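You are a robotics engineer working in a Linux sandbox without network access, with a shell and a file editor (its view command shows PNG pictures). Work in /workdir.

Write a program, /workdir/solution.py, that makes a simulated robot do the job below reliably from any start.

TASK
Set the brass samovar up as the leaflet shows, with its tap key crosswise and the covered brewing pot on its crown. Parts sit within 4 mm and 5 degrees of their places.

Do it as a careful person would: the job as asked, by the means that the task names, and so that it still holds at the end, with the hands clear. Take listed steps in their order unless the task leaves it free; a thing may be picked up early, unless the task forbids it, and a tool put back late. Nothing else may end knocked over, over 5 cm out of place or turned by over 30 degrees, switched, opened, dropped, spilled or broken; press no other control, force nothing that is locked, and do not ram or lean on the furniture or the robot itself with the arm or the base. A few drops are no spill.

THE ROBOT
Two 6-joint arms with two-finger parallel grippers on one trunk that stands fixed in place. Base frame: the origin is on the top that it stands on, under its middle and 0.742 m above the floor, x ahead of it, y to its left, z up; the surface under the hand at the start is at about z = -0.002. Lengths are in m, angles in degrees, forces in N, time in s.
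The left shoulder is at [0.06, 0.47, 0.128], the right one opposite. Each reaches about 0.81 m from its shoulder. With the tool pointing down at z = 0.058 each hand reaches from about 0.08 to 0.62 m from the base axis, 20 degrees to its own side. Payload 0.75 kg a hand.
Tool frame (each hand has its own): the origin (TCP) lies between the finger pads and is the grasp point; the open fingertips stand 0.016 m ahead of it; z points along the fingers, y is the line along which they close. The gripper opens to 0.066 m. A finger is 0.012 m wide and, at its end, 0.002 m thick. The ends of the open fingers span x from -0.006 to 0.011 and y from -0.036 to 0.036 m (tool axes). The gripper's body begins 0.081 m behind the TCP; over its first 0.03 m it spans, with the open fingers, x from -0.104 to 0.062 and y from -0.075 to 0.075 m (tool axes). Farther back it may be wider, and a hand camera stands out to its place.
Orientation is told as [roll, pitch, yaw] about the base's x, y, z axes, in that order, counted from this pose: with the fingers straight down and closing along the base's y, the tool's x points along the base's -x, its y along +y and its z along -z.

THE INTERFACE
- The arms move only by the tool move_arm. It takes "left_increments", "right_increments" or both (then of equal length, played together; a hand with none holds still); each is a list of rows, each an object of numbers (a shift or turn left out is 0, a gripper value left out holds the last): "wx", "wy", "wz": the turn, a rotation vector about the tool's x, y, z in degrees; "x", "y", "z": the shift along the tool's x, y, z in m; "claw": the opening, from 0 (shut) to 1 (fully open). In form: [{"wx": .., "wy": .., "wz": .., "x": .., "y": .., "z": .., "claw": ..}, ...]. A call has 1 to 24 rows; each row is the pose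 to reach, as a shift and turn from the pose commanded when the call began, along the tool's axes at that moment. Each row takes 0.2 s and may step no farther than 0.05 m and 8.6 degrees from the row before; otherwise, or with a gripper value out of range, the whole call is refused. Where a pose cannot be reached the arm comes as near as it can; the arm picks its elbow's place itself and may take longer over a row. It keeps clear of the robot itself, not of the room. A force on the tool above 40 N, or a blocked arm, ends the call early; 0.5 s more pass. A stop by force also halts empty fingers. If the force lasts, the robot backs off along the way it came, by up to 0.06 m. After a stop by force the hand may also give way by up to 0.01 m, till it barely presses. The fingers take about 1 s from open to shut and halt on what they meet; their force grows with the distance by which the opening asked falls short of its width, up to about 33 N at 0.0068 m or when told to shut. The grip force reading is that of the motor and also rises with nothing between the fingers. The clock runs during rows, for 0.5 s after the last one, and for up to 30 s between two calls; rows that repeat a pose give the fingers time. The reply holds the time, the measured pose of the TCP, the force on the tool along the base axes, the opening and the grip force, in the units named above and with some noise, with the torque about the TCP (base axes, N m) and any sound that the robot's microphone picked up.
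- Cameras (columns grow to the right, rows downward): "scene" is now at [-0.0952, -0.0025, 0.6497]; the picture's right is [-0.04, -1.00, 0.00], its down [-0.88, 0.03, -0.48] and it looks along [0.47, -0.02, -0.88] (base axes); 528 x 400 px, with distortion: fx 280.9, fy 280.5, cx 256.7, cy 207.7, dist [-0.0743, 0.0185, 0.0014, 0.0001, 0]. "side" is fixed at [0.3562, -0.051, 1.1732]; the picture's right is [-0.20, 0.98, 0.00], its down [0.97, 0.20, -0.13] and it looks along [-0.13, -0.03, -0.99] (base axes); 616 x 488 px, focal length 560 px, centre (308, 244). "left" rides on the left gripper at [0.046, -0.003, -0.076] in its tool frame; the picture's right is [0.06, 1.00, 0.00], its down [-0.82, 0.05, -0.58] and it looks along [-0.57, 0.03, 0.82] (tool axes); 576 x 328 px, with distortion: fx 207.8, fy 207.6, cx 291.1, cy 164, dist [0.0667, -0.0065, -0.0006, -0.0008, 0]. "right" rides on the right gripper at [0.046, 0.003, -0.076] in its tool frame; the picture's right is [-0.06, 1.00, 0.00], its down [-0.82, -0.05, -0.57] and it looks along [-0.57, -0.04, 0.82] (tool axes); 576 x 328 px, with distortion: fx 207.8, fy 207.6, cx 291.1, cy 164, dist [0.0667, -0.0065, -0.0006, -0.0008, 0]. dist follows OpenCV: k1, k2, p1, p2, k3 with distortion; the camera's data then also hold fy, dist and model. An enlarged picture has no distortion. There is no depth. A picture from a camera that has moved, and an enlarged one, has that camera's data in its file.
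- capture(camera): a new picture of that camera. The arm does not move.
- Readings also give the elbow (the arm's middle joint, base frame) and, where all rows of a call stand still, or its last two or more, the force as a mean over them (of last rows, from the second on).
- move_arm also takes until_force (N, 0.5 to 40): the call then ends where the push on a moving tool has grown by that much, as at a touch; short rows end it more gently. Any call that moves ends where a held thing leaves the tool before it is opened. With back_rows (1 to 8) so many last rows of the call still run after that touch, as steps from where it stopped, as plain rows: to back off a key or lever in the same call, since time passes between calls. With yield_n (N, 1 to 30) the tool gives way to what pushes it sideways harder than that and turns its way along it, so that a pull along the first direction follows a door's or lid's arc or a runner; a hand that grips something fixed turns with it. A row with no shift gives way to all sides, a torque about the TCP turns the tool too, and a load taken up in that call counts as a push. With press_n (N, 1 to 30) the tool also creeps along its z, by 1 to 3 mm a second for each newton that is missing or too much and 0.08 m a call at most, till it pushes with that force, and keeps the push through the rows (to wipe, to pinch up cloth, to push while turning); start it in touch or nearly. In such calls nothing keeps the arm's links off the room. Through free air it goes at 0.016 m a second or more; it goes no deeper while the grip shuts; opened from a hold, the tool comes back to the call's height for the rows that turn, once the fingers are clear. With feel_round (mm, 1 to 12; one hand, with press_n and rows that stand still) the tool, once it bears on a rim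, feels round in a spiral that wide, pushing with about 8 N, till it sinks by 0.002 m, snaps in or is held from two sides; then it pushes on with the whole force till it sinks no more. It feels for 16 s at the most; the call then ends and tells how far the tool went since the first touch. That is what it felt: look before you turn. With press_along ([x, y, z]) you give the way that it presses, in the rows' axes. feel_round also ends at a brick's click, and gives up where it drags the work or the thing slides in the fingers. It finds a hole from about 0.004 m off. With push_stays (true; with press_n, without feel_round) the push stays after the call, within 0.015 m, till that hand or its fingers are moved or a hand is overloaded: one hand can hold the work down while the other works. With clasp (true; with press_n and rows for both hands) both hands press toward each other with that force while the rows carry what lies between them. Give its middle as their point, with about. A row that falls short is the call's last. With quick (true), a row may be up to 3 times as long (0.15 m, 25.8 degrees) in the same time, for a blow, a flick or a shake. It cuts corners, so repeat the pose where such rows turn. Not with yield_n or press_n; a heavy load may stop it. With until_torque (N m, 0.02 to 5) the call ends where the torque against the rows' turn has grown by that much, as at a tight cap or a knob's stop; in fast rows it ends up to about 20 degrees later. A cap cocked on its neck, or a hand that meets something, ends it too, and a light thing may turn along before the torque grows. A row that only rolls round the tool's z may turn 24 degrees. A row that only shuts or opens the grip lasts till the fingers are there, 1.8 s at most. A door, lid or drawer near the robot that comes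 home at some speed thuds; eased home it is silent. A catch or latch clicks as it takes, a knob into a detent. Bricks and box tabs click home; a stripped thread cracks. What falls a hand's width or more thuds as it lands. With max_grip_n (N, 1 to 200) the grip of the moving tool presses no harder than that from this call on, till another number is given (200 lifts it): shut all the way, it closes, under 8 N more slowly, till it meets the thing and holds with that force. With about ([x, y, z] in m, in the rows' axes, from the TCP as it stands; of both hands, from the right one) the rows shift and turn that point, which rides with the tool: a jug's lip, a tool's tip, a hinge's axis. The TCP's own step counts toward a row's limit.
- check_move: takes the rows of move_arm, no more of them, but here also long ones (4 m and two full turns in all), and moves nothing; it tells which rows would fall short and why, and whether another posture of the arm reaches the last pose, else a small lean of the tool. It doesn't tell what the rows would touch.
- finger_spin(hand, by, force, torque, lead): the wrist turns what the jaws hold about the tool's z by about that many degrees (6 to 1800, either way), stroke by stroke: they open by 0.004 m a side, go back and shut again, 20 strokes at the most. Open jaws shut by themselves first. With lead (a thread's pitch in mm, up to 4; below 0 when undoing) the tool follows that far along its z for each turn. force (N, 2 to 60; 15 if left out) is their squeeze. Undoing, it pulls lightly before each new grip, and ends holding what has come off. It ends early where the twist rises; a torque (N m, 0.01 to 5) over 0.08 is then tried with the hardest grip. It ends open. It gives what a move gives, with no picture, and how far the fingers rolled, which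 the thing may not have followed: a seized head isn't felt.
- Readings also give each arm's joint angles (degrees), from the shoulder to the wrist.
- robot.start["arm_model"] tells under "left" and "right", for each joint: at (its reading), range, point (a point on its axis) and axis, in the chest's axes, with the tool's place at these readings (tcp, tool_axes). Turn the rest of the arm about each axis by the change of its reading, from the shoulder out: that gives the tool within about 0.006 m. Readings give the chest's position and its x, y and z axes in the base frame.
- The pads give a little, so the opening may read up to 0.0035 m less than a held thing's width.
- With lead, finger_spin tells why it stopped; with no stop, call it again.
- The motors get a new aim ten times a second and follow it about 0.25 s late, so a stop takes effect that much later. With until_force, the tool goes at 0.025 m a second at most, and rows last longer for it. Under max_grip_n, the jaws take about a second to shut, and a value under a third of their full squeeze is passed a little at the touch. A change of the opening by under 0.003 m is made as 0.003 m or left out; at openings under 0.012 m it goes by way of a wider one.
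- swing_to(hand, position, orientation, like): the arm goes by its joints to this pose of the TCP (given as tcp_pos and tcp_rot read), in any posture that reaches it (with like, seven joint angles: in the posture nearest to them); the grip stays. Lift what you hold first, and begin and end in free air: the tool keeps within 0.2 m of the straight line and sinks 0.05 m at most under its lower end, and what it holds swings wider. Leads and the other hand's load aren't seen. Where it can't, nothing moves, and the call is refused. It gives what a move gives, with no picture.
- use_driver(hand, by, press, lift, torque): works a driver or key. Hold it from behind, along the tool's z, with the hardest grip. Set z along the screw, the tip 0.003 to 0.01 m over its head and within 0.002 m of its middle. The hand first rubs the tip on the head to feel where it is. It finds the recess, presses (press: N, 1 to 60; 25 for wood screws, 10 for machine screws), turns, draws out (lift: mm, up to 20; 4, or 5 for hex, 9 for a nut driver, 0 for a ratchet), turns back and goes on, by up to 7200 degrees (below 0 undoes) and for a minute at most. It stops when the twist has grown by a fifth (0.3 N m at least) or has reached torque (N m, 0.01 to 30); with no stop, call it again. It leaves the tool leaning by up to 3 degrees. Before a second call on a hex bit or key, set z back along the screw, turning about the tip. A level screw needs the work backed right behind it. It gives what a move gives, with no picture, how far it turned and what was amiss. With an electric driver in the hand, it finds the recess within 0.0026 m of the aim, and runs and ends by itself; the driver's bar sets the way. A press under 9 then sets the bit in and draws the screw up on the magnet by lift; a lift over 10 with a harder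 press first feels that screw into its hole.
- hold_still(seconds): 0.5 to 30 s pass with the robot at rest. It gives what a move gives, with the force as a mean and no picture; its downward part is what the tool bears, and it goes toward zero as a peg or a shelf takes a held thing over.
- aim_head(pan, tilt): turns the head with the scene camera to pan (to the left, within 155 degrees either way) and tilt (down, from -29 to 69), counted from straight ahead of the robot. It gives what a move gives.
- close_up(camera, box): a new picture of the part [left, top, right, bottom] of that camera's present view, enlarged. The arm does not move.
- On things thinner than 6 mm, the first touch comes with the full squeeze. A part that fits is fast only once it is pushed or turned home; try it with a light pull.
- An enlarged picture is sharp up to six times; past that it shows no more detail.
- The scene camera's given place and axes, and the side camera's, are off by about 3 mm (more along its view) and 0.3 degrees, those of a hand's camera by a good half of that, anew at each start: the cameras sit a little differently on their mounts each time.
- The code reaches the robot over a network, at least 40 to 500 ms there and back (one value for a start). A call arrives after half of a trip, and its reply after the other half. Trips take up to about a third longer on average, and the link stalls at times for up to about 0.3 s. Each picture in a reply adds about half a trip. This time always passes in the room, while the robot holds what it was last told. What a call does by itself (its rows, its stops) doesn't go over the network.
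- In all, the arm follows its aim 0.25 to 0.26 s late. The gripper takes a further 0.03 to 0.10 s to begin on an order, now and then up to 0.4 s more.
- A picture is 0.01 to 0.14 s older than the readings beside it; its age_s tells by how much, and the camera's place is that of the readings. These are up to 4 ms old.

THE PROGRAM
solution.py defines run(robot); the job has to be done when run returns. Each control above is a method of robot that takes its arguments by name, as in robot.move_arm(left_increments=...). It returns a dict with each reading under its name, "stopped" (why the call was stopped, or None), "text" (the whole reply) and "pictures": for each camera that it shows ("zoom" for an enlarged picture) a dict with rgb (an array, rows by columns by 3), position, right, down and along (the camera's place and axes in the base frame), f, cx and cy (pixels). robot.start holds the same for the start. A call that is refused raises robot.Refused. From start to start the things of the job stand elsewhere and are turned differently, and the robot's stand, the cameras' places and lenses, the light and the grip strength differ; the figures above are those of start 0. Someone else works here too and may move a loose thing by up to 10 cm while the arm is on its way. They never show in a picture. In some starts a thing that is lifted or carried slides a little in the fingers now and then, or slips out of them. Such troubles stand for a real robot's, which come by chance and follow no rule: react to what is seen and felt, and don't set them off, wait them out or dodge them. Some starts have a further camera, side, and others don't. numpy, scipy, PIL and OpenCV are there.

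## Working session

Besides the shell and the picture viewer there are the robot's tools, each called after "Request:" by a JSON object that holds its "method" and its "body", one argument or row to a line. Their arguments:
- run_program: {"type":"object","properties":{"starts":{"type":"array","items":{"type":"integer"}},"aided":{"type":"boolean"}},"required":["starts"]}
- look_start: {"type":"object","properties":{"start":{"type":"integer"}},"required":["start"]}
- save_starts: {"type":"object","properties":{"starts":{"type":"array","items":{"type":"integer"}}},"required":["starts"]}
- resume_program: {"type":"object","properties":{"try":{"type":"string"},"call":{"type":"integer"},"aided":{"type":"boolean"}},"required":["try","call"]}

Start 0 reads:
clock: 0.0
left_tcp_pos: [0.3246, 0.1413, 0.2817]
left_tcp_rot: [1.0, 0.9, -0.2]
left_contact_force: [1.5, 0.9, 0.4]
left_wrist_torque: [0.03, -0.01, -0.01]
left_grip_width: 0.066
left_finger_force: 0.1
left_joint angles: [51.1, 15.5, 0.0, 59.0, 0.1, 106.8, 50.9]
left_elbow: [0.1462, 0.3631, 0.401]
right_tcp_pos: [0.269, -0.1017, 0.2814]
right_tcp_rot: [-1.1, 0.7, 0.5]
right_contact_force: [0.3, 0.4, -0.2]
right_wrist_torque: [0.02, 0.01, 0.01]
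right_grip_width: 0.066
right_finger_force: 0.1
right_joint angles: [60.4, 15.9, 0.0, 58.5, 0.1, 107.0, 59.9]
right_elbow: [0.1289, -0.3492, 0.4001]
chest position: [-0.0001, -0.0, 0.1279]
chest axes: [[1.0, 0.0, 0.0], [0.0, 1.0, 0.0], [0.0, 0.0, 1.0]]
head pan, tilt: [-2.2, 61.6]
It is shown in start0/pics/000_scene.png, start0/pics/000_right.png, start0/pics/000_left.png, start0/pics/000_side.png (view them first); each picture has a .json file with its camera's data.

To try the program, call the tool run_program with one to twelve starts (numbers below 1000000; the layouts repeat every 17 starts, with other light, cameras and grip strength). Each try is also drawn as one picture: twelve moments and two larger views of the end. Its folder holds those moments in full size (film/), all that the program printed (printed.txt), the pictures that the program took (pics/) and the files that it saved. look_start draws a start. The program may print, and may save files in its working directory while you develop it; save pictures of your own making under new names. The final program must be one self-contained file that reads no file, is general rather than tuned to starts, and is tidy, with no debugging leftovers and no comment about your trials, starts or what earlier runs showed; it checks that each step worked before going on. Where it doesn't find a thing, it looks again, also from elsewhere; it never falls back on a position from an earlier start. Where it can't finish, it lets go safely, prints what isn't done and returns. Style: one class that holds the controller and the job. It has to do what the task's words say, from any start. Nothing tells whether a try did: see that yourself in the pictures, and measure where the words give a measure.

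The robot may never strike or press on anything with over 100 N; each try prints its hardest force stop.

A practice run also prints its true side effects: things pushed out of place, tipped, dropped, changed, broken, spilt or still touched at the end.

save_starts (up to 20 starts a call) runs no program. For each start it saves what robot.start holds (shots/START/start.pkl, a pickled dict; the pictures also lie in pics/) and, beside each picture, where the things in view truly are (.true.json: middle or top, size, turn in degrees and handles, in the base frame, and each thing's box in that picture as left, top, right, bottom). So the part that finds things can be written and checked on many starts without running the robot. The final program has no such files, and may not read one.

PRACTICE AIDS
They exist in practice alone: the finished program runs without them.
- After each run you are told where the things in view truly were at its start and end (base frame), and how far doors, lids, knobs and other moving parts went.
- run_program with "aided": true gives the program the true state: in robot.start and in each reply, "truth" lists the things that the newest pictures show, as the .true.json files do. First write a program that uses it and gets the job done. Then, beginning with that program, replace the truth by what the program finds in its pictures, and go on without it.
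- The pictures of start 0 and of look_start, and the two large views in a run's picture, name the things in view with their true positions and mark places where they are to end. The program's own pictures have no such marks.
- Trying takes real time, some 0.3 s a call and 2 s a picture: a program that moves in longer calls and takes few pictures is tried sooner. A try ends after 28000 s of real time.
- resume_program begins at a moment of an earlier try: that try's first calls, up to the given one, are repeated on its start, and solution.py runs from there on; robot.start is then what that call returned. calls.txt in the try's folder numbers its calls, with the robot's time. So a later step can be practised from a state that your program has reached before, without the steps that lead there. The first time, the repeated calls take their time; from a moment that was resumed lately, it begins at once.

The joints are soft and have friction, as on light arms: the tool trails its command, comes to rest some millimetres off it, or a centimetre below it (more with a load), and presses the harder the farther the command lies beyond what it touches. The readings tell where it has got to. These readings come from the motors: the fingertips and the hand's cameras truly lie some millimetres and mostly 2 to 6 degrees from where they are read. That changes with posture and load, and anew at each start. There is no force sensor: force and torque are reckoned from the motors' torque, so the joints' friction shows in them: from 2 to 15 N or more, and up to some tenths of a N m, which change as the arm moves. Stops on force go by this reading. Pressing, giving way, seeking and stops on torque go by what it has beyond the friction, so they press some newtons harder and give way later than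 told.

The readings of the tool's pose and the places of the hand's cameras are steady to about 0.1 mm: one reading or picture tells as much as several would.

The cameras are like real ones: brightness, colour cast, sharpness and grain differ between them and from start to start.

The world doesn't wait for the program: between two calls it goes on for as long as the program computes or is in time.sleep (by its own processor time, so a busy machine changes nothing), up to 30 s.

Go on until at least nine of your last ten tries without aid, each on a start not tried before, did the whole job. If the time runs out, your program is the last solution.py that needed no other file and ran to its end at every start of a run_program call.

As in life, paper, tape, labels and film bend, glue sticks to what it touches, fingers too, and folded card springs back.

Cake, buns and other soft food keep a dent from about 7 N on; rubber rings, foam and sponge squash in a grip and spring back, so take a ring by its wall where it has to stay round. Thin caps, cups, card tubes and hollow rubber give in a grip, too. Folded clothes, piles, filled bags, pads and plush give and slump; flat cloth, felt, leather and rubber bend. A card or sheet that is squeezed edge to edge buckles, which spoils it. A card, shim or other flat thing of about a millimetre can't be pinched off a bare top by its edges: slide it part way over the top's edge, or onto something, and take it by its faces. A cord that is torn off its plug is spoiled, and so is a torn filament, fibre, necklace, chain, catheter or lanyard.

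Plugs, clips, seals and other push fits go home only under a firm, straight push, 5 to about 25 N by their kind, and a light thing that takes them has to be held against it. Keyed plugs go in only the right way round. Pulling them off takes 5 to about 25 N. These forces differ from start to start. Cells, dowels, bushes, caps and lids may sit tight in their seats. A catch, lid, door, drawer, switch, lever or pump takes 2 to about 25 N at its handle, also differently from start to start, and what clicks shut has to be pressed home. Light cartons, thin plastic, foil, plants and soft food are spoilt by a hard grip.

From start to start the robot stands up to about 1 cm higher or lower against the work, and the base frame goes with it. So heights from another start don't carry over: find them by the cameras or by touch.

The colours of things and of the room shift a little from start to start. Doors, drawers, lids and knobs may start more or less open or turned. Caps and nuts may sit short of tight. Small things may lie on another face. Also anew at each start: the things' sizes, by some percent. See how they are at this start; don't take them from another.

```bash
cd /workdir && ls -laR . | head -50 && cat start0/pics/*.json
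```

```text
.:
total 16
drwxr-xr-x  4 agent agent 4096 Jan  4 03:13 .
drwxr-xr-x 22 root  root  4096 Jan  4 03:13 ..
drwxr-xr-x  2 agent agent 4096 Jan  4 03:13 pics
drwxr-xr-x  3 agent agent 4096 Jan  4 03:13 start0

./pics:
total 8
drwxr-xr-x 2 agent agent 4096 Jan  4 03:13 .
drwxr-xr-x 4 agent agent 4096 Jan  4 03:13 ..

./start0:
total 12
drwxr-xr-x 3 agent agent 4096 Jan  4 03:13 .
drwxr-xr-x 4 agent agent 4096 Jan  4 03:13 ..
drwxr-xr-x 2 agent agent 4096 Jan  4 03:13 pics

./start0/pics:
total 1332
drwxr-xr-x 2 agent agent   4096 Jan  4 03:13 .
drwxr-xr-x 3 agent agent   4096 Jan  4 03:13 ..
-rw-r--r-- 1 agent agent    277 Jan  1  1970 000_left.json
-rw-r--r-- 1 agent agent 269774 Jan  1  1970 000_left.png
-rw-r--r-- 1 agent agent    279 Jan  1  1970 000_right.json
-rw-r--r-- 1 agent agent 257907 Jan  1  1970 000_right.png
-rw-r--r-- 1 agent agent    278 Jan  1  1970 000_scene.json
-rw-r--r-- 1 agent agent 280257 Jan  1  1970 000_scene.png
-rw-r--r-- 1 agent agent    197 Jan  1  1970 000_side.json
-rw-r--r-- 1 agent agent 524700 Jan  1  1970 000_side.png
{"position": [0.2791, 0.1367, 0.3582], "right": [-0.0573, 0.9982, 0.018], "down": [0.8242, 0.0371, 0.5651], "along": [0.5635, 0.0472, -0.8248], "f": 207.8, "cx": 291.1, "cy": 164.0, "fy": 207.6, "dist": [0.0667, -0.0065, -0.0006, -0.0008, 0], "model": "radial", "age_s": 0.038}{"position": [0.2237, -0.0975, 0.3579], "right": [0.0503, 0.9986, -0.0201], "down": [0.8229, -0.03, 0.5674], "along": [0.5659, -0.0451, -0.8232], "f": 207.8, "cx": 291.1, "cy": 164.0, "fy": 207.6, "dist": [0.0667, -0.0065, -0.0006, -0.0008, 0], "model": "radial", "age_s": 0.034}{"position": [-0.0952, -0.0025, 0.6497], "right": [-0.0388, -0.9992, 0.0], "down": [-0.8792, 0.0342, -0.4753], "along": [0.475, -0.0185, -0.8798], "f": 280.9, "cx": 256.7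, "cy": 207.7, "fy": 280.5, "dist": [-0.0743, 0.0185, 0.0014, 0.0001, 0], "model": "radial", "age_s": 0.022}{"position": [0.3562, -0.051, 1.1732], "right": [-0.1972, 0.9804, 0.0], "down": [0.9722, 0.1956, -0.1285], "along": [-0.126, -0.0253, -0.9917], "f": 559.7, "cx": 308.0, "cy": 244.0, "age_s": 0.048}
```

View /workdir/start0/pics/000_scene.png

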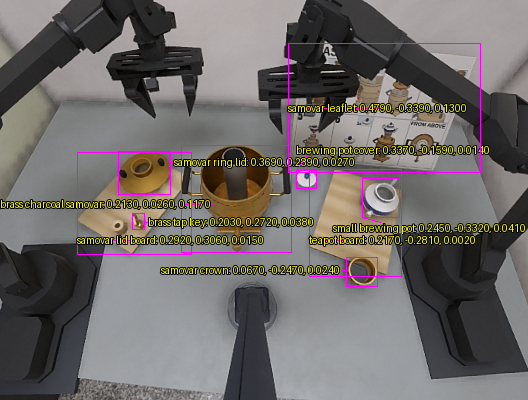

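View /workdir/start0/pics/000_side.png

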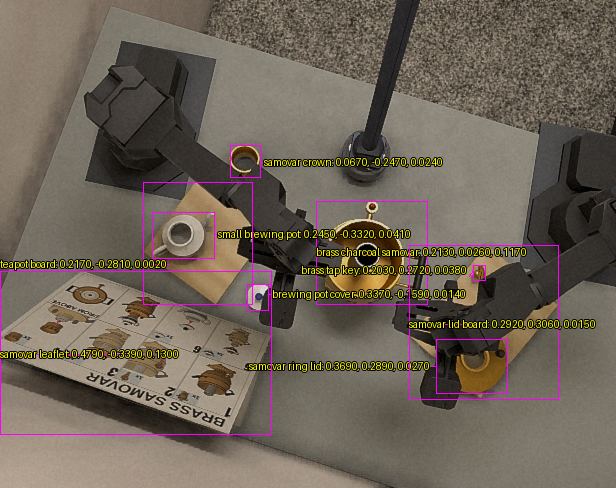

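View /workdir/start0/pics/000_left.png

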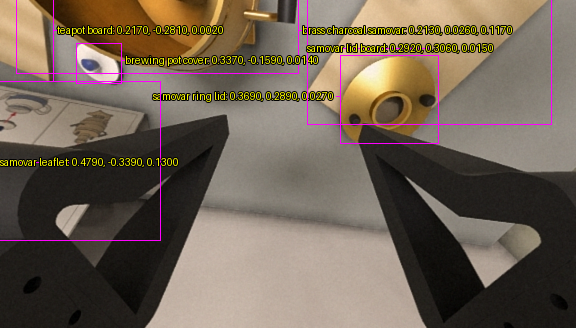

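View /workdir/start0/pics/000_right.png

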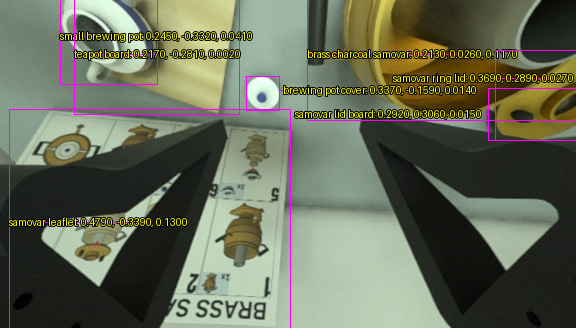

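Request:
{"method": "save_starts", "body": {
  "starts": [0,1,2,3,4,5,6,7,8,9,10,11,12,13,14,15,16]
}}

```text
shots/0: start.pkl, pics/000_scene.true.json, pics/000_right.true.json, pics/000_left.true.json, pics/000_side.true.json
shots/1: start.pkl, pics/000_scene.true.json, pics/000_right.true.json, pics/000_left.true.json, pics/000_side.true.json
shots/2: start.pkl, pics/000_scene.true.json, pics/000_right.true.json, pics/000_left.true.json, pics/000_side.true.json
shots/3: start.pkl, pics/000_scene.true.json, pics/000_right.true.json, pics/000_left.true.json, pics/000_side.true.json
shots/4: start.pkl, pics/000_scene.true.json, pics/000_right.true.json, pics/000_left.true.json, pics/000_side.true.json
shots/5: start.pkl, pics/000_scene.true.json, pics/000_right.true.json, pics/000_left.true.json, pics/000_side.true.json
shots/6: start.pkl, pics/000_scene.true.json, pics/000_right.true.json, pics/000_left.true.json, pics/000_side.true.json
shots/7: start.pkl, pics/000_scene.true.json, pics/000_right.true.json, pics/000_left.true.json, pics/000_side.true.json
shots/8: start.pkl, pics/000_scene.true.json, pics/000_right.true.json, pics/000_left.true.json, pics/000_side.true.json
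shots/9: start.pkl, pics/000_scene.true.json, pics/000_right.true.json, pics/000_left.true.json, pics/000_side.true.json
shots/10: start.pkl, pics/000_scene.true.json, pics/000_right.true.json, pics/000_left.true.json, pics/000_side.true.json
shots/11: start.pkl, pics/000_scene.true.json, pics/000_right.true.json, pics/000_left.true.json, pics/000_side.true.json
shots/12: start.pkl, pics/000_scene.true.json, pics/000_right.true.json, pics/000_left.true.json, pics/000_side.true.json
shots/13: start.pkl, pics/000_scene.true.json, pics/000_right.true.json, pics/000_left.true.json, pics/000_side.true.json
shots/14: start.pkl, pics/000_scene.true.json, pics/000_right.true.json, pics/000_left.true.json, pics/000_side.true.json
shots/15: start.pkl, pics/000_scene.true.json, pics/000_right.true.json, pics/000_left.true.json, pics/000_side.true.json
shots/16: start.pkl, pics/000_scene.true.json, pics/000_right.true.json, pics/000_left.true.json, pics/000_side.true.json
```

```bash
cd /workdir && nproc && free -g && python3 -c "import cv2, scipy, numpy; print(cv2.__version__, scipy.__version__, numpy.__version__)"; pip list 2>/dev/null | head -50
```

```text
2
               total        used        free      shared  buff/cache   available
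Mem:               3           0           3           0           0           3
Swap:              0           0           0
4.12.0 1.16.1 2.3.5
```

```bash
cd /workdir && cat shots/0/pics/000_scene.true.json; echo; python3 -c "
import pickle,pprint
d=pickle.load(open('shots/0/start.pkl','rb'))
for k,v in d.items():
    if k=='pictures':
        for c,p in v.items(): print(c,{kk:(vv.shape if kk=='rgb' else vv) for kk,vv in p.items()})
    else: print(k,':',v)
"; ls shots/0/pics; python3 -c "
import importlib
for m in ['numba','sklearn','torch','matplotlib','skimage','mujoco','PIL']:
    try: print(m, importlib.import_module(m).__version__)
    except Exception as e: print(m,'no')
"; which gcc g++ cc
```

```text
{"time_s": 0.0, "things": [{"name": "brass charcoal samovar", "centre": [0.213, 0.026, 0.117], "size": [0.226, 0.205, 0.239], "yaw": -92.0, "tilt": 0, "foot_top_z": [-0.002, 0.237], "box": [181, 145, 291, 252]}, {"name": "brass tap key", "centre": [0.203, 0.272, 0.038], "size": [0.032, 0.019, 0.061], "yaw": -163.0, "tilt": 0, "foot_top_z": [0.007, 0.069], "box": [132, 213, 144, 229]}, {"name": "samovar ring lid", "centre": [0.369, 0.289, 0.027], "size": [0.144, 0.144, 0.039], "yaw": 109.0, "tilt": 0, "foot_top_z": [0.007, 0.046], "box": [118, 151, 170, 194]}, {"name": "samovar crown", "centre": [0.067, -0.247, 0.024], "size": [0.063, 0.063, 0.044], "yaw": 35.0, "tilt": 10, "foot_top_z": [-0.005, 0.054], "box": [346, 257, 377, 286]}, {"name": "small brewing pot", "centre": [0.245, -0.332, 0.041], "size": [0.152, 0.091, 0.07], "yaw": 136.0, "tilt": 0, "foot_top_z": [0.006, 0.076], "box": [362, 178, 399, 217]}, {"name": "brewing pot cover", "centre": [0.337, -0.159, 0.014], "size": [0.054, 0.054, 0.032], "yaw": 65.0, "tilt": 0, "foot_top_z": [-0.002, 0.03], "box":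 [296, 170, 316, 188]}, {"name": "samovar lid board", "centre": [0.292, 0.306, 0.015], "size": [0.19, 0.253, 0.035], "yaw": -120.0, "tilt": 0, "foot_top_z": [-0.002, 0.033], "box": [77, 152, 191, 254]}, {"name": "teapot board", "centre": [0.217, -0.281, 0.002], "size": [0.191, 0.252, 0.008], "yaw": -114.0, "tilt": 0, "foot_top_z": [-0.002, 0.006], "box": [309, 169, 401, 276]}, {"name": "samovar leaflet", "centre": [0.479, -0.339, 0.13], "size": [0.42, 0.193, 0.265], "yaw": -97.0, "tilt": 0, "foot_top_z": [-0.002, 0.263], "box": [288, 43, 480, 172]}]}
stopped : None
text : clock: 0.0
left_tcp_pos: [0.3246, 0.1413, 0.2817]
left_tcp_rot: [1.0, 0.9, -0.2]
left_contact_force: [1.5, 0.9, 0.4]
left_wrist_torque: [0.03, -0.01, -0.01]
left_grip_width: 0.066
left_finger_force: 0.1
left_joint angles: [51.1, 15.5, 0.0, 59.0, 0.1, 106.8, 50.9]
left_elbow: [0.1462, 0.3631, 0.401]
right_tcp_pos: [0.269, -0.1017, 0.2814]
right_tcp_rot: [-1.1, 0.7, 0.5]
right_contact_force: [0.3, 0.4, -0.2]
right_wrist_torque: [0.02, 0.01, 0.01]
right_grip_width: 0.066
right_finger_force: 0.1
right_joint angles: [60.4, 15.9, 0.0, 58.5, 0.1, 107.0, 59.9]
right_elbow: [0.1289, -0.3492, 0.4001]
chest position: [-0.0001, -0.0, 0.1279]
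chest axes: [[1.0, 0.0, 0.0], [0.0, 1.0, 0.0], [0.0, 0.0, 1.0]]
head pan, tilt: [-2.2, 61.6]
clock : 0.0
left_tcp_pos : [0.3246, 0.1413, 0.2817]
left_tcp_rot : [1.0, 0.9, -0.2]
left_contact_force : [1.5, 0.9, 0.4]
left_wrist_torque : [0.03, -0.01, -0.01]
left_grip_width : 0.066
left_finger_force : 0.1
left_joint angles : [51.1, 15.5, 0.0, 59.0, 0.1, 106.8, 50.9]
left_elbow : [0.1462, 0.3631, 0.401]
right_tcp_pos : [0.269, -0.1017, 0.2814]
right_tcp_rot : [-1.1, 0.7, 0.5]
right_contact_force : [0.3, 0.4, -0.2]
right_wrist_torque : [0.02, 0.01, 0.01]
right_grip_width : 0.066
right_finger_force : 0.1
right_joint angles : [60.4, 15.9, 0.0, 58.5, 0.1, 107.0, 59.9]
right_elbow : [0.1289, -0.3492, 0.4001]
chest position : [-0.0001, -0.0, 0.1279]
chest axes : [[1.0, 0.0, 0.0], [0.0, 1.0, 0.0], [0.0, 0.0, 1.0]]
head pan, tilt : [-2.2, 61.6]
scene {'position': array([-0.0952, -0.0025,  0.6497]), 'right': array([-0.0388, -0.9992,  0.    ]), 'down': array([-0.8792,  0.0342, -0.4753]), 'along': array([ 0.475 , -0.0185, -0.8798]), 'f': 280.9, 'cx': 256.7, 'cy': 207.7, 'fy': 280.5, 'dist': array([-0.0743,  0.0185,  0.0014,  0.0001,  0.    ]), 'model': 'radial', 'age_s': 0.022, 'rgb': (400, 528, 3)}
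right {'position': array([ 0.2237, -0.0975,  0.3579]), 'right': array([ 0.0503,  0.9986, -0.0201]), 'down': array([ 0.8229, -0.03  ,  0.5674]), 'along': array([ 0.5659, -0.0451, -0.8232]), 'f': 207.8, 'cx': 291.1, 'cy': 164.0, 'fy': 207.6, 'dist': array([ 0.0667, -0.0065, -0.0006, -0.0008,  0.    ]), 'model': 'radial', 'age_s': 0.034, 'rgb': (328, 576, 3)}
left {'position': array([0.2791, 0.1367, 0.3582]), 'right': array([-0.0573,  0.9982,  0.018 ]), 'down': array([0.8242, 0.0371, 0.5651]), 'along': array([ 0.5635,  0.0472, -0.8248]), 'f': 207.8, 'cx': 291.1, 'cy': 164.0, 'fy': 207.6, 'dist': array([ 0.0667, -0.0065, -0.0006, -0.0008,  0.    ]), 'model': 'radial', 'age_s': 0.038, 'rgb': (328, 576, 3)}
side {'position': array([ 0.3562, -0.051 ,  1.1732]), 'right': array([-0.1972,  0.9804,  0.    ]), 'down': array([ 0.9722,  0.1956, -0.1285]), 'along': array([-0.126 , -0.0253, -0.9917]), 'f': 559.7, 'cx': 308.0, 'cy': 244.0, 'age_s': 0.048, 'rgb': (488, 616, 3)}
arm_model : {'left': {'at': [51.13, 15.48, 0.0, 59.02, 0.08, 106.83, 50.9], 'range': [[-175.0, 175.0], [-104.0, 70.0], [0.0, 0.0], [2.0, 178.0], [-175.0, 175.0], [-105.0, 126.0], [-175.0, 175.0]], 'point': [[0.06, 0.47, -0.048], [0.06, 0.47, 0.0], [0.06, 0.47, 0.0], [0.1463, 0.363, 0.2733], [0.2672, 0.2129, 0.3267], [0.3277, 0.1379, 0.3534], [0.326, 0.1397, 0.2487]], 'axis': [[0.0, 0.0, -1.0], [0.7786, 0.6275, 0.0], [0.0, 0.0, 0.0], [0.7786, 0.6275, 0.0], [-0.6047, 0.7503, -0.2673], [0.7788, 0.6272, -0.0013], [0.0156, -0.0173, 0.9997]], 'slides': [False, False, False, False, False, False, False], 'tcp': [0.3246, 0.1413, 0.1537], 'tool_axes': [[-0.9999, 0.0035, 0.0149], [0.0038, 0.9998, 0.0172], [-0.0148, 0.0173, -0.9997]]}, 'right': {'at': [60.42, 15.86, 0.0, 58.51, 0.09, 106.99, 59.93], 'range': [[-175.0, 175.0],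 [-104.0, 70.0], [0.0, 0.0], [2.0, 178.0], [-175.0, 175.0], [-105.0, 126.0], [-175.0, 175.0]], 'point': [[0.06, -0.47, -0.048], [0.06, -0.47, 0.0], [0.06, -0.47, 0.0], [0.1288, -0.3489, 0.2723], [0.2239, -0.1814, 0.3262], [0.2714, -0.0976, 0.3532], [0.27, -0.0997, 0.2484]], 'axis': [[0.0, 0.0, 1.0], [-0.8696, 0.4937, 0.0], [0.0, 0.0, 0.0], [-0.8696, 0.4937, 0.0], [0.4755, 0.8375, 0.2694], [-0.8698, 0.4934, 0.0014], [-0.013, -0.0199, -0.9997]], 'slides': [False, False, False, False, False, False, False], 'tcp': [0.2689, -0.1016, 0.1535], 'tool_axes': [[-0.9999, -0.0079, 0.0123], [-0.0082, 0.9998, -0.0198], [-0.0122, -0.0199, -0.9997]]}}
000_left.json
000_left.png
000_left.true.json
000_right.json
000_right.png
000_right.true.json
000_scene.json
000_scene.png
000_scene.true.json
000_side.json
000_side.png
000_side.true.json
numba no
sklearn no
torch no
matplotlib no
skimage no
mujoco 3.10.0
PIL 12.3.0which: no gcc in (/usr/local/sbin:/usr/local/bin:/usr/sbin:/usr/bin:/sbin:/bin)
which: no g++ in (/usr/local/sbin:/usr/local/bin:/usr/sbin:/usr/bin:/sbin:/bin)
which: no cc in (/usr/local/sbin:/usr/local/bin:/usr/sbin:/usr/bin:/sbin:/bin)
```

```bash
cd /workdir && mkdir -p tmp && python3 -c "
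import pickle,cv2,numpy as np
ims=[]
for s in range(17):
    d=pickle.load(open(f'shots/{s}/start.pkl','rb'))
    p=d['pictures']['scene']
    print(s,list(d['pictures']),p['rgb'].shape,p['position'],p['f'],d['head pan, tilt'],d['left_tcp_pos'],d['right_tcp_pos'],d['pictures']['left']['f'],d['pictures']['left']['rgb'].shape, d['chest position'])
    im=cv2.resize(p['rgb'],(528,400))
    cv2.putText(im,str(s),(5,25),0,0.9,(255,0,0),2)
    ims.append(im)
ims.append(ims[0]*0)
for k in range(2):
    g=np.vstack([np.hstack(ims[k*9+r*3:k*9+r*3+3]) for r in range(3)])
    cv2.imwrite(f'tmp/m{k}.png',g[...,::-1])
"
python3 -c "
import json
for s in range(17):
    t=json.load(open(f'/workdir/shots/{s}/pics/000_scene.true.json'))
    print('--',s)
    for x in t['things']: print('  ',x['name'][:22].ljust(22),x['centre'],x['size'],x['yaw'],x['tilt'],x['foot_top_z'],{k:v for k,v in x.items() if k not in ('name','centre','size','yaw','tilt','foot_top_z','box')})
"
cat > solution.py <<'E'
def run(robot):
    import pickle
    r=robot.aim_head(pan=-30,tilt=45)
    print(r['text'])
    r=robot.move_arm(right_increments=[{"x":0.03*i,"y":-0.03*i,"z":-0.01*i} for i in range(1,7)])
    print(r['text'], list(r['pictures']))
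    r=robot.capture(camera='scene')
    print(r['text'])
    r=robot.close_up(camera='scene',box=[130,100,400,300])
    print({k:v for k,v in r['pictures']['zoom'].items() if k!='rgb'}, r['pictures']['zoom']['rgb'].shape)
    r=robot.close_up(camera='side',box=[0,250,280,440])
    print({k:v for k,v in r['pictures']['zoom'].items() if k!='rgb'}, r['pictures']['zoom']['rgb'].shape)
    r=robot.close_up(camera='side',box=[0,270,150,410])
    r=robot.close_up(camera='side',box=[130,290,280,440])
    r=robot.close_up(camera='side',box=[300,180,440,320])
    print(r['text'])
E
```

```text
0 ['scene', 'right', 'left', 'side'] (400, 528, 3) [-0.0952 -0.0025  0.6497] 280.9 [-2.2, 61.6] [0.3246, 0.1413, 0.2817] [0.269, -0.1017, 0.2814] 207.8 (328, 576, 3) [-0.0001, -0.0, 0.1279]
1 ['scene', 'right', 'left', 'side'] (400, 528, 3) [-0.0904  0.0026  0.6548] 242.2 [2.1, 57.3] [0.3076, 0.1747, 0.2701] [0.2805, -0.0602, 0.2686] 207.8 (328, 576, 3) [-0.0001, 0.0001, 0.128]
-- 0
   brass charcoal samovar [0.213, 0.026, 0.117] [0.226, 0.205, 0.239] -92.0 0 [-0.002, 0.237] {}
   brass tap key          [0.203, 0.272, 0.038] [0.032, 0.019, 0.061] -163.0 0 [0.007, 0.069] {}
   samovar ring lid       [0.369, 0.289, 0.027] [0.144, 0.144, 0.039] 109.0 0 [0.007, 0.046] {}
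   samovar crown          [0.067, -0.247, 0.024] [0.063, 0.063, 0.044] 35.0 10 [-0.005, 0.054] {}
   small brewing pot      [0.245, -0.332, 0.041] [0.152, 0.091, 0.07] 136.0 0 [0.006, 0.076] {}
   brewing pot cover      [0.337, -0.159, 0.014] [0.054, 0.054, 0.032] 65.0 0 [-0.002, 0.03] {}
   samovar lid board      [0.292, 0.306, 0.015] [0.19, 0.253, 0.035] -120.0 0 [-0.002, 0.033] {}
   teapot board           [0.217, -0.281, 0.002] [0.191, 0.252, 0.008] -114.0 0 [-0.002, 0.006] {}
   samovar leaflet        [0.479, -0.339, 0.13] [0.42, 0.193, 0.265] -97.0 0 [-0.002, 0.263] {}
-- 1
   brass charcoal samovar [0.311, 0.08, 0.101] [0.203, 0.184, 0.214] -91.0 0 [-0.006, 0.208] {}
   brass tap key          [0.167, 0.134, 0.021] [0.028, 0.017, 0.055] 147.0 0 [-0.006, 0.049] {}
   samovar ring lid       [0.346, 0.284, 0.02] [0.129, 0.129, 0.035] -164.0 0 [0.002, 0.038] {}
   samovar crown          [0.393, -0.107, 0.02] [0.057, 0.057, 0.04] 112.0 15 [-0.009, 0.048] {}
   small brewing pot      [0.411, -0.292, 0.034] [0.137, 0.081, 0.063] -9.0 0 [0.003, 0.065] {}
   brewing pot cover      [0.246, -0.327, 0.014] [0.048, 0.048, 0.028] 97.0 30 [-0.011, 0.04] {}
   teapot board           [0.335, -0.219, -0.002] [0.189, 0.229, 0.009] -87.0 0 [-0.006, 0.003] {}
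   samovar lid board      [0.298, 0.358, 0.009] [0.171, 0.228, 0.031] -72.0 0 [-0.006, 0.025] {}
   samovar leaflet        [0.598, -0.165, 0.126] [0.42, 0.193, 0.265] -87.0 0 [-0.006, 0.259] {}
-- 2
   brass charcoal samovar [0.336, -0.067, 0.106] [0.217, 0.197, 0.23] -105.0 0 [-0.009, 0.221] {}
   brass tap key          [0.271, 0.216, 0.03] [0.03, 0.018, 0.059] -74.0 0 [0.0, 0.059] {}
   samovar ring lid       [0.407, 0.296, 0.019] [0.138, 0.138, 0.038] -177.0 0 [0.0, 0.038] {}
   samovar crown          [0.162, -0.092, 0.012] [0.061, 0.061, 0.043] 176.0 0 [-0.009, 0.034] {}
   small brewing pot      [0.259, -0.415, 0.034] [0.147, 0.087, 0.067] 75.0 0 [0.0, 0.067] {}
   brewing pot cover      [0.266, -0.259, 0.015] [0.052, 0.052, 0.03] -131.0 0 [0.0, 0.031] {}
   teapot board           [0.236, -0.322, -0.005] [0.17, 0.228, 0.009] -111.0 0 [-0.009, 0.0] {}
   samovar lid board      [0.366, 0.23, 0.008] [0.183, 0.244, 0.034] -124.0 0 [-0.009, 0.024] {}
   samovar leaflet        [0.507, -0.442, 0.124] [0.42, 0.193, 0.265] -97.0 0 [-0.009, 0.256] {}
-- 3
   brass charcoal samovar [0.328, 0.148, 0.102] [0.208, 0.188, 0.219] -86.0 0 [-0.008, 0.211] {}
   brass tap key          [0.157, 0.255, 0.02] [0.029, 0.017, 0.056] 50.0 0 [-0.008, 0.048] {}
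   samovar ring lid       [0.403, 0.523, 0.017] [0.132, 0.132, 0.036] 119.0 7 [-0.012, 0.047] {}
   samovar crown          [0.183, 0.049, 0.012] [0.058, 0.058, 0.041] 144.0 0 [-0.008, 0.033] {}
   small brewing pot      [0.377, -0.083, 0.033] [0.14, 0.083, 0.064] -128.0 0 [0.001, 0.065] {}
   brewing pot cover      [0.308, -0.301, 0.007] [0.05, 0.05, 0.029] -96.0 0 [-0.008, 0.021] {}
   samovar lid board      [0.318, 0.46, 0.008] [0.175, 0.233, 0.032] -102.0 0 [-0.008, 0.024] {}
-- 4
   brass charcoal samovar [0.329, -0.065, 0.101] [0.208, 0.189, 0.22] -53.0 0 [-0.009, 0.211] {}
   brass tap key          [0.196, 0.235, 0.028] [0.029, 0.018, 0.056] -119.0 0 [0.0, 0.056] {}
   samovar ring lid       [0.401, 0.195, 0.014] [0.132, 0.132, 0.036] -7.0 5 [-0.011, 0.039] {}
   samovar crown          [0.149, -0.248, 0.011] [0.058, 0.058, 0.041] -121.0 0 [-0.009, 0.032] {}
   small brewing pot      [0.346, -0.491, 0.023] [0.14, 0.084, 0.064] -158.0 0 [-0.009, 0.055] {}
   brewing pot cover      [0.354, -0.325, 0.015] [0.05, 0.05, 0.029] 29.0 0 [0.001, 0.03] {}
   teapot board           [0.408, -0.308, -0.004] [0.172, 0.247, 0.009] -73.0 0 [-0.009, 0.001] {}
   samovar lid board      [0.256, 0.248, 0.007] [0.175, 0.233, 0.032] -81.0 0 [-0.009, 0.023] {}
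   samovar leaflet        [0.651, -0.277, 0.124] [0.42, 0.193, 0.265] -79.0 0 [-0.009, 0.256] {}
-- 5
   brass charcoal samovar [0.358, -0.007, 0.101] [0.199, 0.18, 0.21] -87.0 0 [-0.004, 0.206] {}
   brass tap key          [0.222, 0.085, 0.023] [0.028, 0.017, 0.054] -152.0 0 [-0.004, 0.05] {}
   samovar ring lid       [0.15, 0.269, 0.014] [0.126, 0.126, 0.034] -40.0 0 [-0.004, 0.031] {}
   samovar crown          [0.181, -0.174, 0.016] [0.056, 0.056, 0.039] -147.0 0 [-0.004, 0.035] {}
   small brewing pot      [0.424, -0.372, 0.035] [0.134, 0.08, 0.061] 70.0 0 [0.005, 0.066] {}
   brewing pot cover      [0.263, -0.41, 0.015] [0.047, 0.047, 0.028] -80.0 23 [-0.007, 0.038] {}
   teapot board           [0.344, -0.295, 0.001] [0.188, 0.222, 0.008] -83.0 0 [-0.004, 0.005] {}
   samovar lid board      [0.368, 0.3, 0.012] [0.167, 0.223, 0.031] -107.0 0 [-0.004, 0.027] {}
   samovar leaflet        [0.618, -0.329, 0.129] [0.42, 0.193, 0.265] -93.0 0 [-0.004, 0.262] {}
-- 6
   brass charcoal samovar [0.281, -0.009, 0.108] [0.212, 0.192, 0.224] -78.0 0 [-0.003, 0.22] {}
   brass tap key          [0.359, 0.139, 0.004] [0.03, 0.018, 0.057] 32.0 101 [-0.012, 0.02] {}
   samovar ring lid       [0.381, 0.293, 0.023] [0.135, 0.135, 0.037] -71.0 9 [-0.006, 0.053] {}
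   samovar crown          [0.145, -0.2, 0.022] [0.059, 0.059, 0.042] 113.0 12 [-0.005, 0.049] {}
   small brewing pot      [0.296, -0.257, 0.038] [0.143, 0.085, 0.065] -3.0 0 [0.005, 0.071] {}
   brewing pot cover      [0.231, -0.382, 0.02] [0.05, 0.05, 0.03] -63.0 0 [0.005, 0.035] {}
   samovar lid board      [0.267, 0.248, 0.013] [0.178, 0.237, 0.033] -77.0 0 [-0.003, 0.029] {}
   teapot board           [0.26, -0.288, 0.001] [0.184, 0.222, 0.009] -77.0 0 [-0.003, 0.005] {}
   samovar leaflet        [0.553, -0.356, 0.129] [0.42, 0.193, 0.265] -86.0 0 [-0.003, 0.262] {}
-- 7
   brass charcoal samovar [0.254, 0.002, 0.101] [0.203, 0.184, 0.214] -81.0 0 [-0.006, 0.209] {}
   brass tap key          [0.061, 0.134, 0.022] [0.028, 0.017, 0.055] -135.0 0 [-0.006, 0.049] {}
   samovar ring lid       [0.376, 0.277, 0.019] [0.129, 0.129, 0.035] 115.0 8 [-0.008, 0.047] {}
   samovar crown          [0.19, -0.211, 0.023] [0.057, 0.057, 0.04] 21.0 0 [0.003, 0.043] {}
   small brewing pot      [0.317, -0.261, 0.034] [0.137, 0.081, 0.063] -114.0 0 [0.003, 0.066] {}
   brewing pot cover      [-0.019, -0.137, 0.009] [0.048, 0.048, 0.028] -164.0 0 [-0.006, 0.023] {}
   samovar lid board      [0.278, 0.272, 0.01] [0.171, 0.228, 0.031] -120.0 0 [-0.006, 0.026] {}
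   teapot board           [0.258, -0.294, -0.001] [0.194, 0.228, 0.009] -87.0 0 [-0.006, 0.003] {}
   samovar leaflet        [0.493, -0.317, 0.127] [0.42, 0.193, 0.265] -93.0 0 [-0.006, 0.26] {}
-- 8
   brass charcoal samovar [0.305, -0.046, 0.107] [0.203, 0.184, 0.215] -110.0 0 [0.0, 0.215] {}
   brass tap key          [0.129, 0.173, 0.027] [0.028, 0.017, 0.055] 173.0 0 [0.0, 0.055] {}
   samovar ring lid       [0.362, 0.251, 0.026] [0.129, 0.129, 0.035] -12.0 0 [0.008, 0.044] {}
   samovar crown          [0.098, -0.13, 0.02] [0.057, 0.057, 0.04] 65.0 0 [0.0, 0.04] {}
   small brewing pot      [0.336, -0.437, 0.036] [0.137, 0.082, 0.063] -92.0 19 [-0.016, 0.089] {}
   brewing pot cover      [0.383, -0.273, 0.023] [0.048, 0.048, 0.028] 32.0 0 [0.009, 0.037] {}
   teapot board           [0.286, -0.332, 0.004] [0.182, 0.25, 0.009] -87.0 0 [0.0, 0.009] {}
   samovar lid board      [0.317, 0.304, 0.016] [0.171, 0.228, 0.031] -83.0 0 [0.0, 0.031] {}
   samovar leaflet        [0.544, -0.344, 0.133] [0.42, 0.193, 0.265] -95.0 0 [0.0, 0.265] {}
-- 9
   brass charcoal samovar [0.224, 0.024, 0.102] [0.2, 0.181, 0.211] -92.0 0 [-0.004, 0.207] {}
   brass tap key          [0.397, 0.12, 0.023] [0.028, 0.017, 0.054] 141.0 0 [-0.004, 0.05] {}
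   samovar ring lid       [0.355, 0.362, 0.022] [0.127, 0.127, 0.035] -131.0 0 [0.004, 0.039] {}
   samovar crown          [0.197, -0.381, 0.024] [0.056, 0.056, 0.039] -85.0 0 [0.005, 0.044] {}
   small brewing pot      [0.166, -0.236, 0.036] [0.135, 0.08, 0.062] 78.0 0 [0.005, 0.066] {}
   brewing pot cover      [0.371, -0.201, 0.01] [0.048, 0.048, 0.028] -45.0 0 [-0.004, 0.024] {}
   samovar lid board      [0.297, 0.35, 0.011] [0.168, 0.224, 0.031] -112.0 0 [-0.004, 0.027] {}
   teapot board           [0.247, -0.292, 0.0] [0.182, 0.236, 0.009] -66.0 0 [-0.004, 0.005] {}
   samovar leaflet        [0.538, -0.285, 0.129] [0.42, 0.193, 0.265] -87.0 0 [-0.004, 0.261] {}
-- 10
   brass charcoal samovar [0.312, -0.025, 0.112] [0.215, 0.195, 0.227] -88.0 0 [-0.002, 0.226] {}
   brass tap key          [0.171, 0.349, 0.028] [0.03, 0.018, 0.058] 133.0 0 [-0.002, 0.057] {}
   samovar ring lid       [0.433, 0.292, 0.026] [0.137, 0.137, 0.037] -58.0 0 [0.007, 0.045] {}
   samovar crown          [0.175, -0.248, 0.029] [0.06, 0.06, 0.042] 118.0 0 [0.008, 0.05] {}
   small brewing pot      [0.347, -0.314, 0.041] [0.145, 0.086, 0.066] 101.0 0 [0.008, 0.074] {}
   brewing pot cover      [0.175, -0.361, 0.023] [0.051, 0.051, 0.03] 94.0 0 [0.008, 0.038] {}
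   teapot board           [0.264, -0.284, 0.003] [0.188, 0.225, 0.01] -100.0 0 [-0.002, 0.008] {}
   samovar leaflet        [0.539, -0.272, 0.131] [0.42, 0.193, 0.265] -96.0 0 [-0.002, 0.264] {}
   samovar lid board      [0.365, 0.317, 0.015] [0.181, 0.242, 0.033] -93.0 0 [-0.002, 0.032] {}
-- 11
   brass charcoal samovar [0.346, -0.102, 0.115] [0.229, 0.207, 0.241] -106.0 0 [-0.006, 0.236] {}
   brass tap key          [0.246, 0.135, 0.025] [0.032, 0.019, 0.062] 81.0 0 [-0.006, 0.056] {}
   samovar ring lid       [0.532, 0.11, 0.021] [0.145, 0.145, 0.04] 166.0 6 [-0.008, 0.05] {}
   samovar crown          [0.029, -0.173, 0.017] [0.064, 0.064, 0.045] -61.0 0 [-0.006, 0.039] {}
   small brewing pot      [0.367, -0.382, 0.039] [0.154, 0.092, 0.071] 172.0 0 [0.003, 0.074] {}
   brewing pot cover      [0.139, -0.278, 0.01] [0.054, 0.054, 0.032] 99.0 0 [-0.006, 0.026] {}
   teapot board           [0.309, -0.41, -0.001] [0.191, 0.239, 0.009] -94.0 0 [-0.006, 0.003] {}
   samovar leaflet        [0.569, -0.42, 0.127] [0.42, 0.193, 0.265] -97.0 0 [-0.006, 0.26] {}
   samovar lid board      [0.406, 0.192, 0.012] [0.192, 0.256, 0.035] -105.0 0 [-0.006, 0.03] {}
-- 12
   brass charcoal samovar [0.27, 0.139, 0.108] [0.215, 0.195, 0.227] -85.0 0 [-0.005, 0.222] {}
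   brass tap key          [0.245, 0.309, 0.033] [0.03, 0.018, 0.058] -16.0 0 [0.004, 0.062] {}
   samovar ring lid       [0.471, 0.319, 0.019] [0.137, 0.137, 0.037] -93.0 5 [-0.008, 0.045] {}
   samovar crown          [0.297, -0.091, 0.021] [0.06, 0.06, 0.042] -105.0 12 [-0.007, 0.049] {}
   small brewing pot      [0.246, -0.248, 0.038] [0.145, 0.086, 0.066] 1.0 0 [0.005, 0.071] {}
   brewing pot cover      [0.429, -0.023, 0.01] [0.051, 0.051, 0.03] -140.0 0 [-0.005, 0.025] {}
   samovar lid board      [0.329, 0.395, 0.012] [0.181, 0.241, 0.033] -85.0 0 [-0.005, 0.028] {}
   teapot board           [0.343, -0.203, 0.0] [0.169, 0.235, 0.01] -93.0 0 [-0.005, 0.005] {}
   samovar leaflet        [0.607, -0.131, 0.128] [0.42, 0.193, 0.265] -89.0 0 [-0.005, 0.26] {}
-- 13
   brass charcoal samovar [0.315, 0.036, 0.104] [0.201, 0.182, 0.213] -85.0 0 [-0.002, 0.21] {}
   brass tap key          [0.266, 0.204, 0.025] [0.028, 0.017, 0.055] -122.0 0 [-0.002, 0.052] {}
   samovar ring lid       [0.401, 0.381, 0.023] [0.128, 0.128, 0.035] 50.0 0 [0.006, 0.041] {}
   samovar crown          [0.082, -0.177, 0.017] [0.056, 0.056, 0.04] -36.0 0 [-0.002, 0.037] {}
   small brewing pot      [0.434, -0.374, 0.033] [0.136, 0.081, 0.062] 122.0 13 [-0.015, 0.08] {}
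   brewing pot cover      [0.297, -0.121, 0.012] [0.048, 0.048, 0.028] 158.0 0 [-0.002, 0.026] {}
   teapot board           [0.367, -0.275, 0.002] [0.171, 0.227, 0.009] -81.0 0 [-0.002, 0.006] {}
   samovar leaflet        [0.624, -0.214, 0.13] [0.42, 0.193, 0.265] -88.0 0 [-0.002, 0.263] {}
   samovar lid board      [0.329, 0.352, 0.013] [0.169, 0.226, 0.031] -78.0 0 [-0.002, 0.029] {}
-- 14
   brass charcoal samovar [0.331, 0.032, 0.108] [0.208, 0.188, 0.219] -99.0 0 [-0.002, 0.217] {}
   brass tap key          [0.214, 0.33, 0.026] [0.029, 0.017, 0.056] 66.0 0 [-0.002, 0.054] {}
   samovar ring lid       [0.471, 0.29, 0.025] [0.132, 0.132, 0.036] 179.0 0 [0.007, 0.043] {}
   samovar crown          [0.309, -0.42, 0.027] [0.058, 0.058, 0.041] 38.0 0 [0.007, 0.047] {}
   small brewing pot      [0.396, -0.256, 0.039] [0.14, 0.083, 0.064] 176.0 0 [0.007, 0.071] {}
   brewing pot cover      [0.318, -0.141, 0.012] [0.049, 0.049, 0.029] 96.0 0 [-0.002, 0.027] {}
   samovar lid board      [0.401, 0.3, 0.014] [0.175, 0.233, 0.032] -101.0 0 [-0.002, 0.03] {}
   teapot board           [0.341, -0.325, 0.002] [0.176, 0.235, 0.009] -79.0 0 [-0.002, 0.007] {}
   samovar leaflet        [0.59, -0.332, 0.131] [0.42, 0.193, 0.265] -92.0 0 [-0.002, 0.263] {}
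-- 15
   brass charcoal samovar [0.282, 0.123, 0.103] [0.206, 0.186, 0.217] -104.0 0 [-0.006, 0.211] {}
   brass tap key          [0.353, 0.483, 0.03] [0.029, 0.017, 0.056] -36.0 0 [0.003, 0.058] {}
   samovar ring lid       [0.356, 0.34, 0.02] [0.131, 0.131, 0.036] -12.0 0 [0.003, 0.038] {}
   samovar crown          [0.191, -0.172, 0.022] [0.058, 0.058, 0.04] -62.0 0 [0.002, 0.043] {}
   small brewing pot      [0.384, -0.205, 0.034] [0.139, 0.083, 0.063] -174.0 0 [0.002, 0.066] {}
   brewing pot cover      [0.374, -0.078, 0.017] [0.049, 0.049, 0.029] 116.0 0 [0.002, 0.031] {}
   teapot board           [0.314, -0.17, -0.002] [0.18, 0.242, 0.008] -72.0 0 [-0.006, 0.002] {}
   samovar lid board      [0.319, 0.422, 0.01] [0.173, 0.231, 0.032] -103.0 0 [-0.006, 0.026] {}
   samovar leaflet        [0.571, -0.177, 0.127] [0.42, 0.193, 0.265] -89.0 0 [-0.006, 0.259] {}
-- 16
   brass charcoal samovar [0.334, 0.009, 0.099] [0.2, 0.181, 0.211] -114.0 0 [-0.006, 0.205] {}
   brass tap key          [0.25, 0.251, 0.021] [0.028, 0.017, 0.054] -109.0 0 [-0.006, 0.048] {}
   samovar ring lid       [0.472, 0.23, 0.019] [0.127, 0.127, 0.035] -107.0 0 [0.002, 0.037] {}
   samovar crown          [0.193, -0.162, 0.022] [0.056, 0.056, 0.039] 3.0 0 [0.002, 0.042] {}
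   small brewing pot      [0.329, -0.263, 0.033] [0.135, 0.08, 0.062] 163.0 0 [0.002, 0.064] {}
   brewing pot cover      [0.163, 0.016, 0.008] [0.048, 0.048, 0.028] 70.0 0 [-0.006, 0.022] {}
   samovar lid board      [0.422, 0.284, 0.009] [0.168, 0.224, 0.031] -92.0 0 [-0.006, 0.024] {}
   teapot board           [0.257, -0.269, -0.002] [0.181, 0.245, 0.009] -108.0 0 [-0.006, 0.002] {}
   samovar leaflet        [0.542, -0.276, 0.126] [0.42, 0.193, 0.265] -95.0 0 [-0.006, 0.259] {}Traceback (most recent call last):
  File "<string>", line 7, in <module>
    print(s,list(d['pictures']),p['rgb'].shape,p['position'],p['f'],d['head pan, tilt'],d['left_tcp_pos'],d['right_tcp_pos'],d['pictures']['left']['f'],d['pictures']['left']['rgb'].shape, d['chest position'])
                                                                    ~^^^^^^^^^^^^^^^^^^
KeyError: 'head pan, tilt'
```

View /workdir/tmp/m0.png

```text
The path /workdir/tmp/m0.png does not exist. Please provide a valid path.
```

View /workdir/tmp/m1.png

```text
The path /workdir/tmp/m1.png does not exist. Please provide a valid path.
```

```bash
cd /workdir && python3 -c "
import pickle,cv2,numpy as np
ims=[]
for s in range(17):
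    d=pickle.load(open(f'shots/{s}/start.pkl','rb'))
    p=d['pictures']['scene']
    print(s,list(d['pictures']),p['rgb'].shape,p['position'],p['along'],p['f'],d.get('head pan, tilt'),d['left_tcp_pos'],d['right_tcp_pos'],d['pictures']['left']['f'],d['pictures']['left']['rgb'].shape, d.get('chest position'))
    im=cv2.resize(p['rgb'],(528,400))
    cv2.putText(im,str(s),(5,25),0,0.9,(255,0,0),2)
    ims.append(im)
ims.append(ims[0]*0)
for k in range(2):
    g=np.vstack([np.hstack(ims[k*9+r*3:k*9+r*3+3]) for r in range(3)])
    cv2.imwrite(f'tmp/m{k}.png',g[...,::-1])
print(pickle.load(open(f'shots/2/start.pkl','rb'))['text'])
"
```

```text
0 ['scene', 'right', 'left', 'side'] (400, 528, 3) [-0.0952 -0.0025  0.6497] [ 0.475  -0.0185 -0.8798] 280.9 [-2.2, 61.6] [0.3246, 0.1413, 0.2817] [0.269, -0.1017, 0.2814] 207.8 (328, 576, 3) [-0.0001, -0.0, 0.1279]
1 ['scene', 'right', 'left', 'side'] (400, 528, 3) [-0.0904  0.0026  0.6548] [ 0.54    0.0201 -0.8414] 242.2 [2.1, 57.3] [0.3076, 0.1747, 0.2701] [0.2805, -0.0602, 0.2686] 207.8 (328, 576, 3) [-0.0001, 0.0001, 0.128]
2 ['scene', 'right', 'left', 'side'] (400, 528, 3) [0.4343 0.0258 1.1949] [-0.1321 -0.1045 -0.9857] 366.2 None [0.2789, 0.0768, 0.2716] [0.3041, -0.1804, 0.2725] 207.8 (328, 576, 3) [0.0, 0.0002, 0.1279]
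3 ['scene', 'right', 'left', 'side'] (400, 528, 3) [-0.0271  0.0662  1.1964] [ 0.2965  0.0614 -0.9531] 478.5 None [0.2888, 0.3991, 0.3053] [0.3001, -0.4695, 0.3238] 207.8 (328, 576, 3) [0.0002, -0.0001, 0.1281]
4 ['scene', 'right', 'left', 'side'] (400, 528, 3) [ 0.3703 -0.1437  1.1888] [-0.0573 -0.0506 -0.9971] 374.9 None [0.3, 0.4696, 0.3236] [0.3063, -0.2854, 0.3356] 207.8 (328, 576, 3) [-0.0, -0.0001, 0.1279]
5 ['scene', 'right', 'left', 'side'] (400, 528, 3) [-0.203  -0.4778  1.0123] [ 0.5021  0.3501 -0.7908] 481.9 None [0.2679, 0.1093, 0.2935] [0.3006, -0.1867, 0.271] 207.8 (328, 576, 3) [-0.0, -0.0002, 0.1279]
6 ['scene', 'right', 'left', 'side'] (400, 528, 3) [-0.0837 -0.0072  0.6635] [ 0.6343 -0.06   -0.7707] 255.0 [-5.4, 50.4] [0.3267, 0.1356, 0.2754] [0.2749, -0.0836, 0.2749] 207.8 (328, 576, 3) [-0.0, 0.0001, 0.128]
7 ['scene', 'right', 'left', 'side'] (400, 528, 3) [-0.2627 -0.0849  1.4371] [ 0.3094  0.0082 -0.9509] 512.7 None [0.3173, 0.1564, 0.2711] [0.2605, -0.1251, 0.2906] 207.8 (328, 576, 3) [0.0001, -0.0, 0.128]
8 ['scene', 'right', 'left', 'side'] (400, 528, 3) [-0.0948 -0.0132  0.6514] [ 0.4884 -0.0991 -0.867 ] 307.5 [-11.5, 60.1] [0.2792, 0.0734, 0.2756] [0.2722, -0.2266, 0.3276] 207.8 (328, 576, 3) [0.0, 0.0, 0.1281]
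9 ['scene', 'right', 'left', 'side'] (400, 528, 3) [ 0.1824 -0.1682  1.5502] [-0.0064  0.0763 -0.9971] 460.8 None [0.315, 0.1615, 0.2709] [0.2745, -0.0847, 0.2706] 207.8 (328, 576, 3) [-0.0001, 0.0002, 0.1281]
10 ['scene', 'right', 'left', 'side'] (400, 528, 3) [-0.0894  0.0033  0.6559] [ 0.5528  0.0252 -0.8329] 236.8 [2.6, 56.4] [0.2774, 0.0806, 0.278] [0.3112, -0.1676, 0.2796] 207.8 (328, 576, 3) [0.0002, 0.0001, 0.128]
11 ['scene', 'right', 'left', 'side'] (400, 528, 3) [0.3731 0.0266 1.2371] [-0.0637 -0.1694 -0.9835] 384.9 None [0.2998, 0.4697, 0.32] [0.3146, -0.2762, 0.3259] 207.8 (328, 576, 3) [0.0001, 0.0001, 0.1281]
12 ['scene', 'right', 'left', 'side'] (400, 528, 3) [0.3879 0.0203 1.1386] [-0.1248  0.0245 -0.9919] 459.6 None [0.328, 0.2607, 0.2762] [0.2824, -0.0524, 0.2743] 207.8 (328, 576, 3) [0.0, -0.0001, 0.1281]
13 ['scene', 'right', 'left', 'side'] (400, 528, 3) [0.2887 0.1413 1.2019] [ 6.000e-04 -1.096e-01 -9.940e-01] 353.2 None [0.2671, 0.1121, 0.2972] [0.3295, -0.124, 0.272] 207.8 (328, 576, 3) [0.0, -0.0001, 0.1279]
14 ['scene', 'right', 'left', 'side'] (400, 528, 3) [-0.0873 -0.0071  0.6587] [ 0.5839 -0.0575 -0.8098] 282.5 [-5.6, 54.1] [0.3148, 0.161, 0.2762] [0.2738, -0.0871, 0.2747] 207.8 (328, 576, 3) [0.0, -0.0001, 0.1279]
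15 ['scene', 'right', 'left', 'side'] (400, 528, 3) [ 0.2297 -0.0606  1.5065] [ 0.0691  0.0821 -0.9942] 512.7 None [0.2891, 0.2056, 0.2715] [0.2843, -0.0395, 0.2697] 207.8 (328, 576, 3) [0.0, 0.0, 0.128]
16 ['scene', 'right', 'left', 'side'] (400, 528, 3) [0.5044 0.2206 1.0478] [-0.1631 -0.2385 -0.9574] 389.2 None [0.3336, 0.1164, 0.268] [0.2652, -0.1128, 0.303] 207.8 (328, 576, 3) [0.0001, 0.0, 0.1281]
clock: 0.0
left_tcp_pos: [0.2789, 0.0768, 0.2716]
left_tcp_rot: [1.1, 0.6, -0.3]
left_contact_force: [0.4, -0.4, 0.3]
left_wrist_torque: [0.01, -0.01, 0.02]
left_grip_width: 0.0661
left_finger_force: 0.2
left_joint angles: [60.9, 22.0, 0.0, 51.0, 0.1, 108.2, 60.6]
left_elbow: [0.1418, 0.3229, 0.3839]
right_tcp_pos: [0.3041, -0.1804, 0.2725]
right_tcp_rot: [-1.0, 0.8, 0.3]
right_contact_force: [0.4, 0.8, 0.7]
right_wrist_torque: [0.0, -0.01, 0.01]
right_grip_width: 0.0661
right_finger_force: 0.0
right_joint angles: [49.9, 5.5, 0.0, 74.8, 0.0, 101.1, 49.5]
right_elbow: [0.117, -0.4029, 0.421]
chest position: [0.0, 0.0002, 0.1279]
chest axes: [[1.0, 0.0, 0.0], [0.0, 1.0, 0.0], [0.0, 0.0, 1.0]]
```

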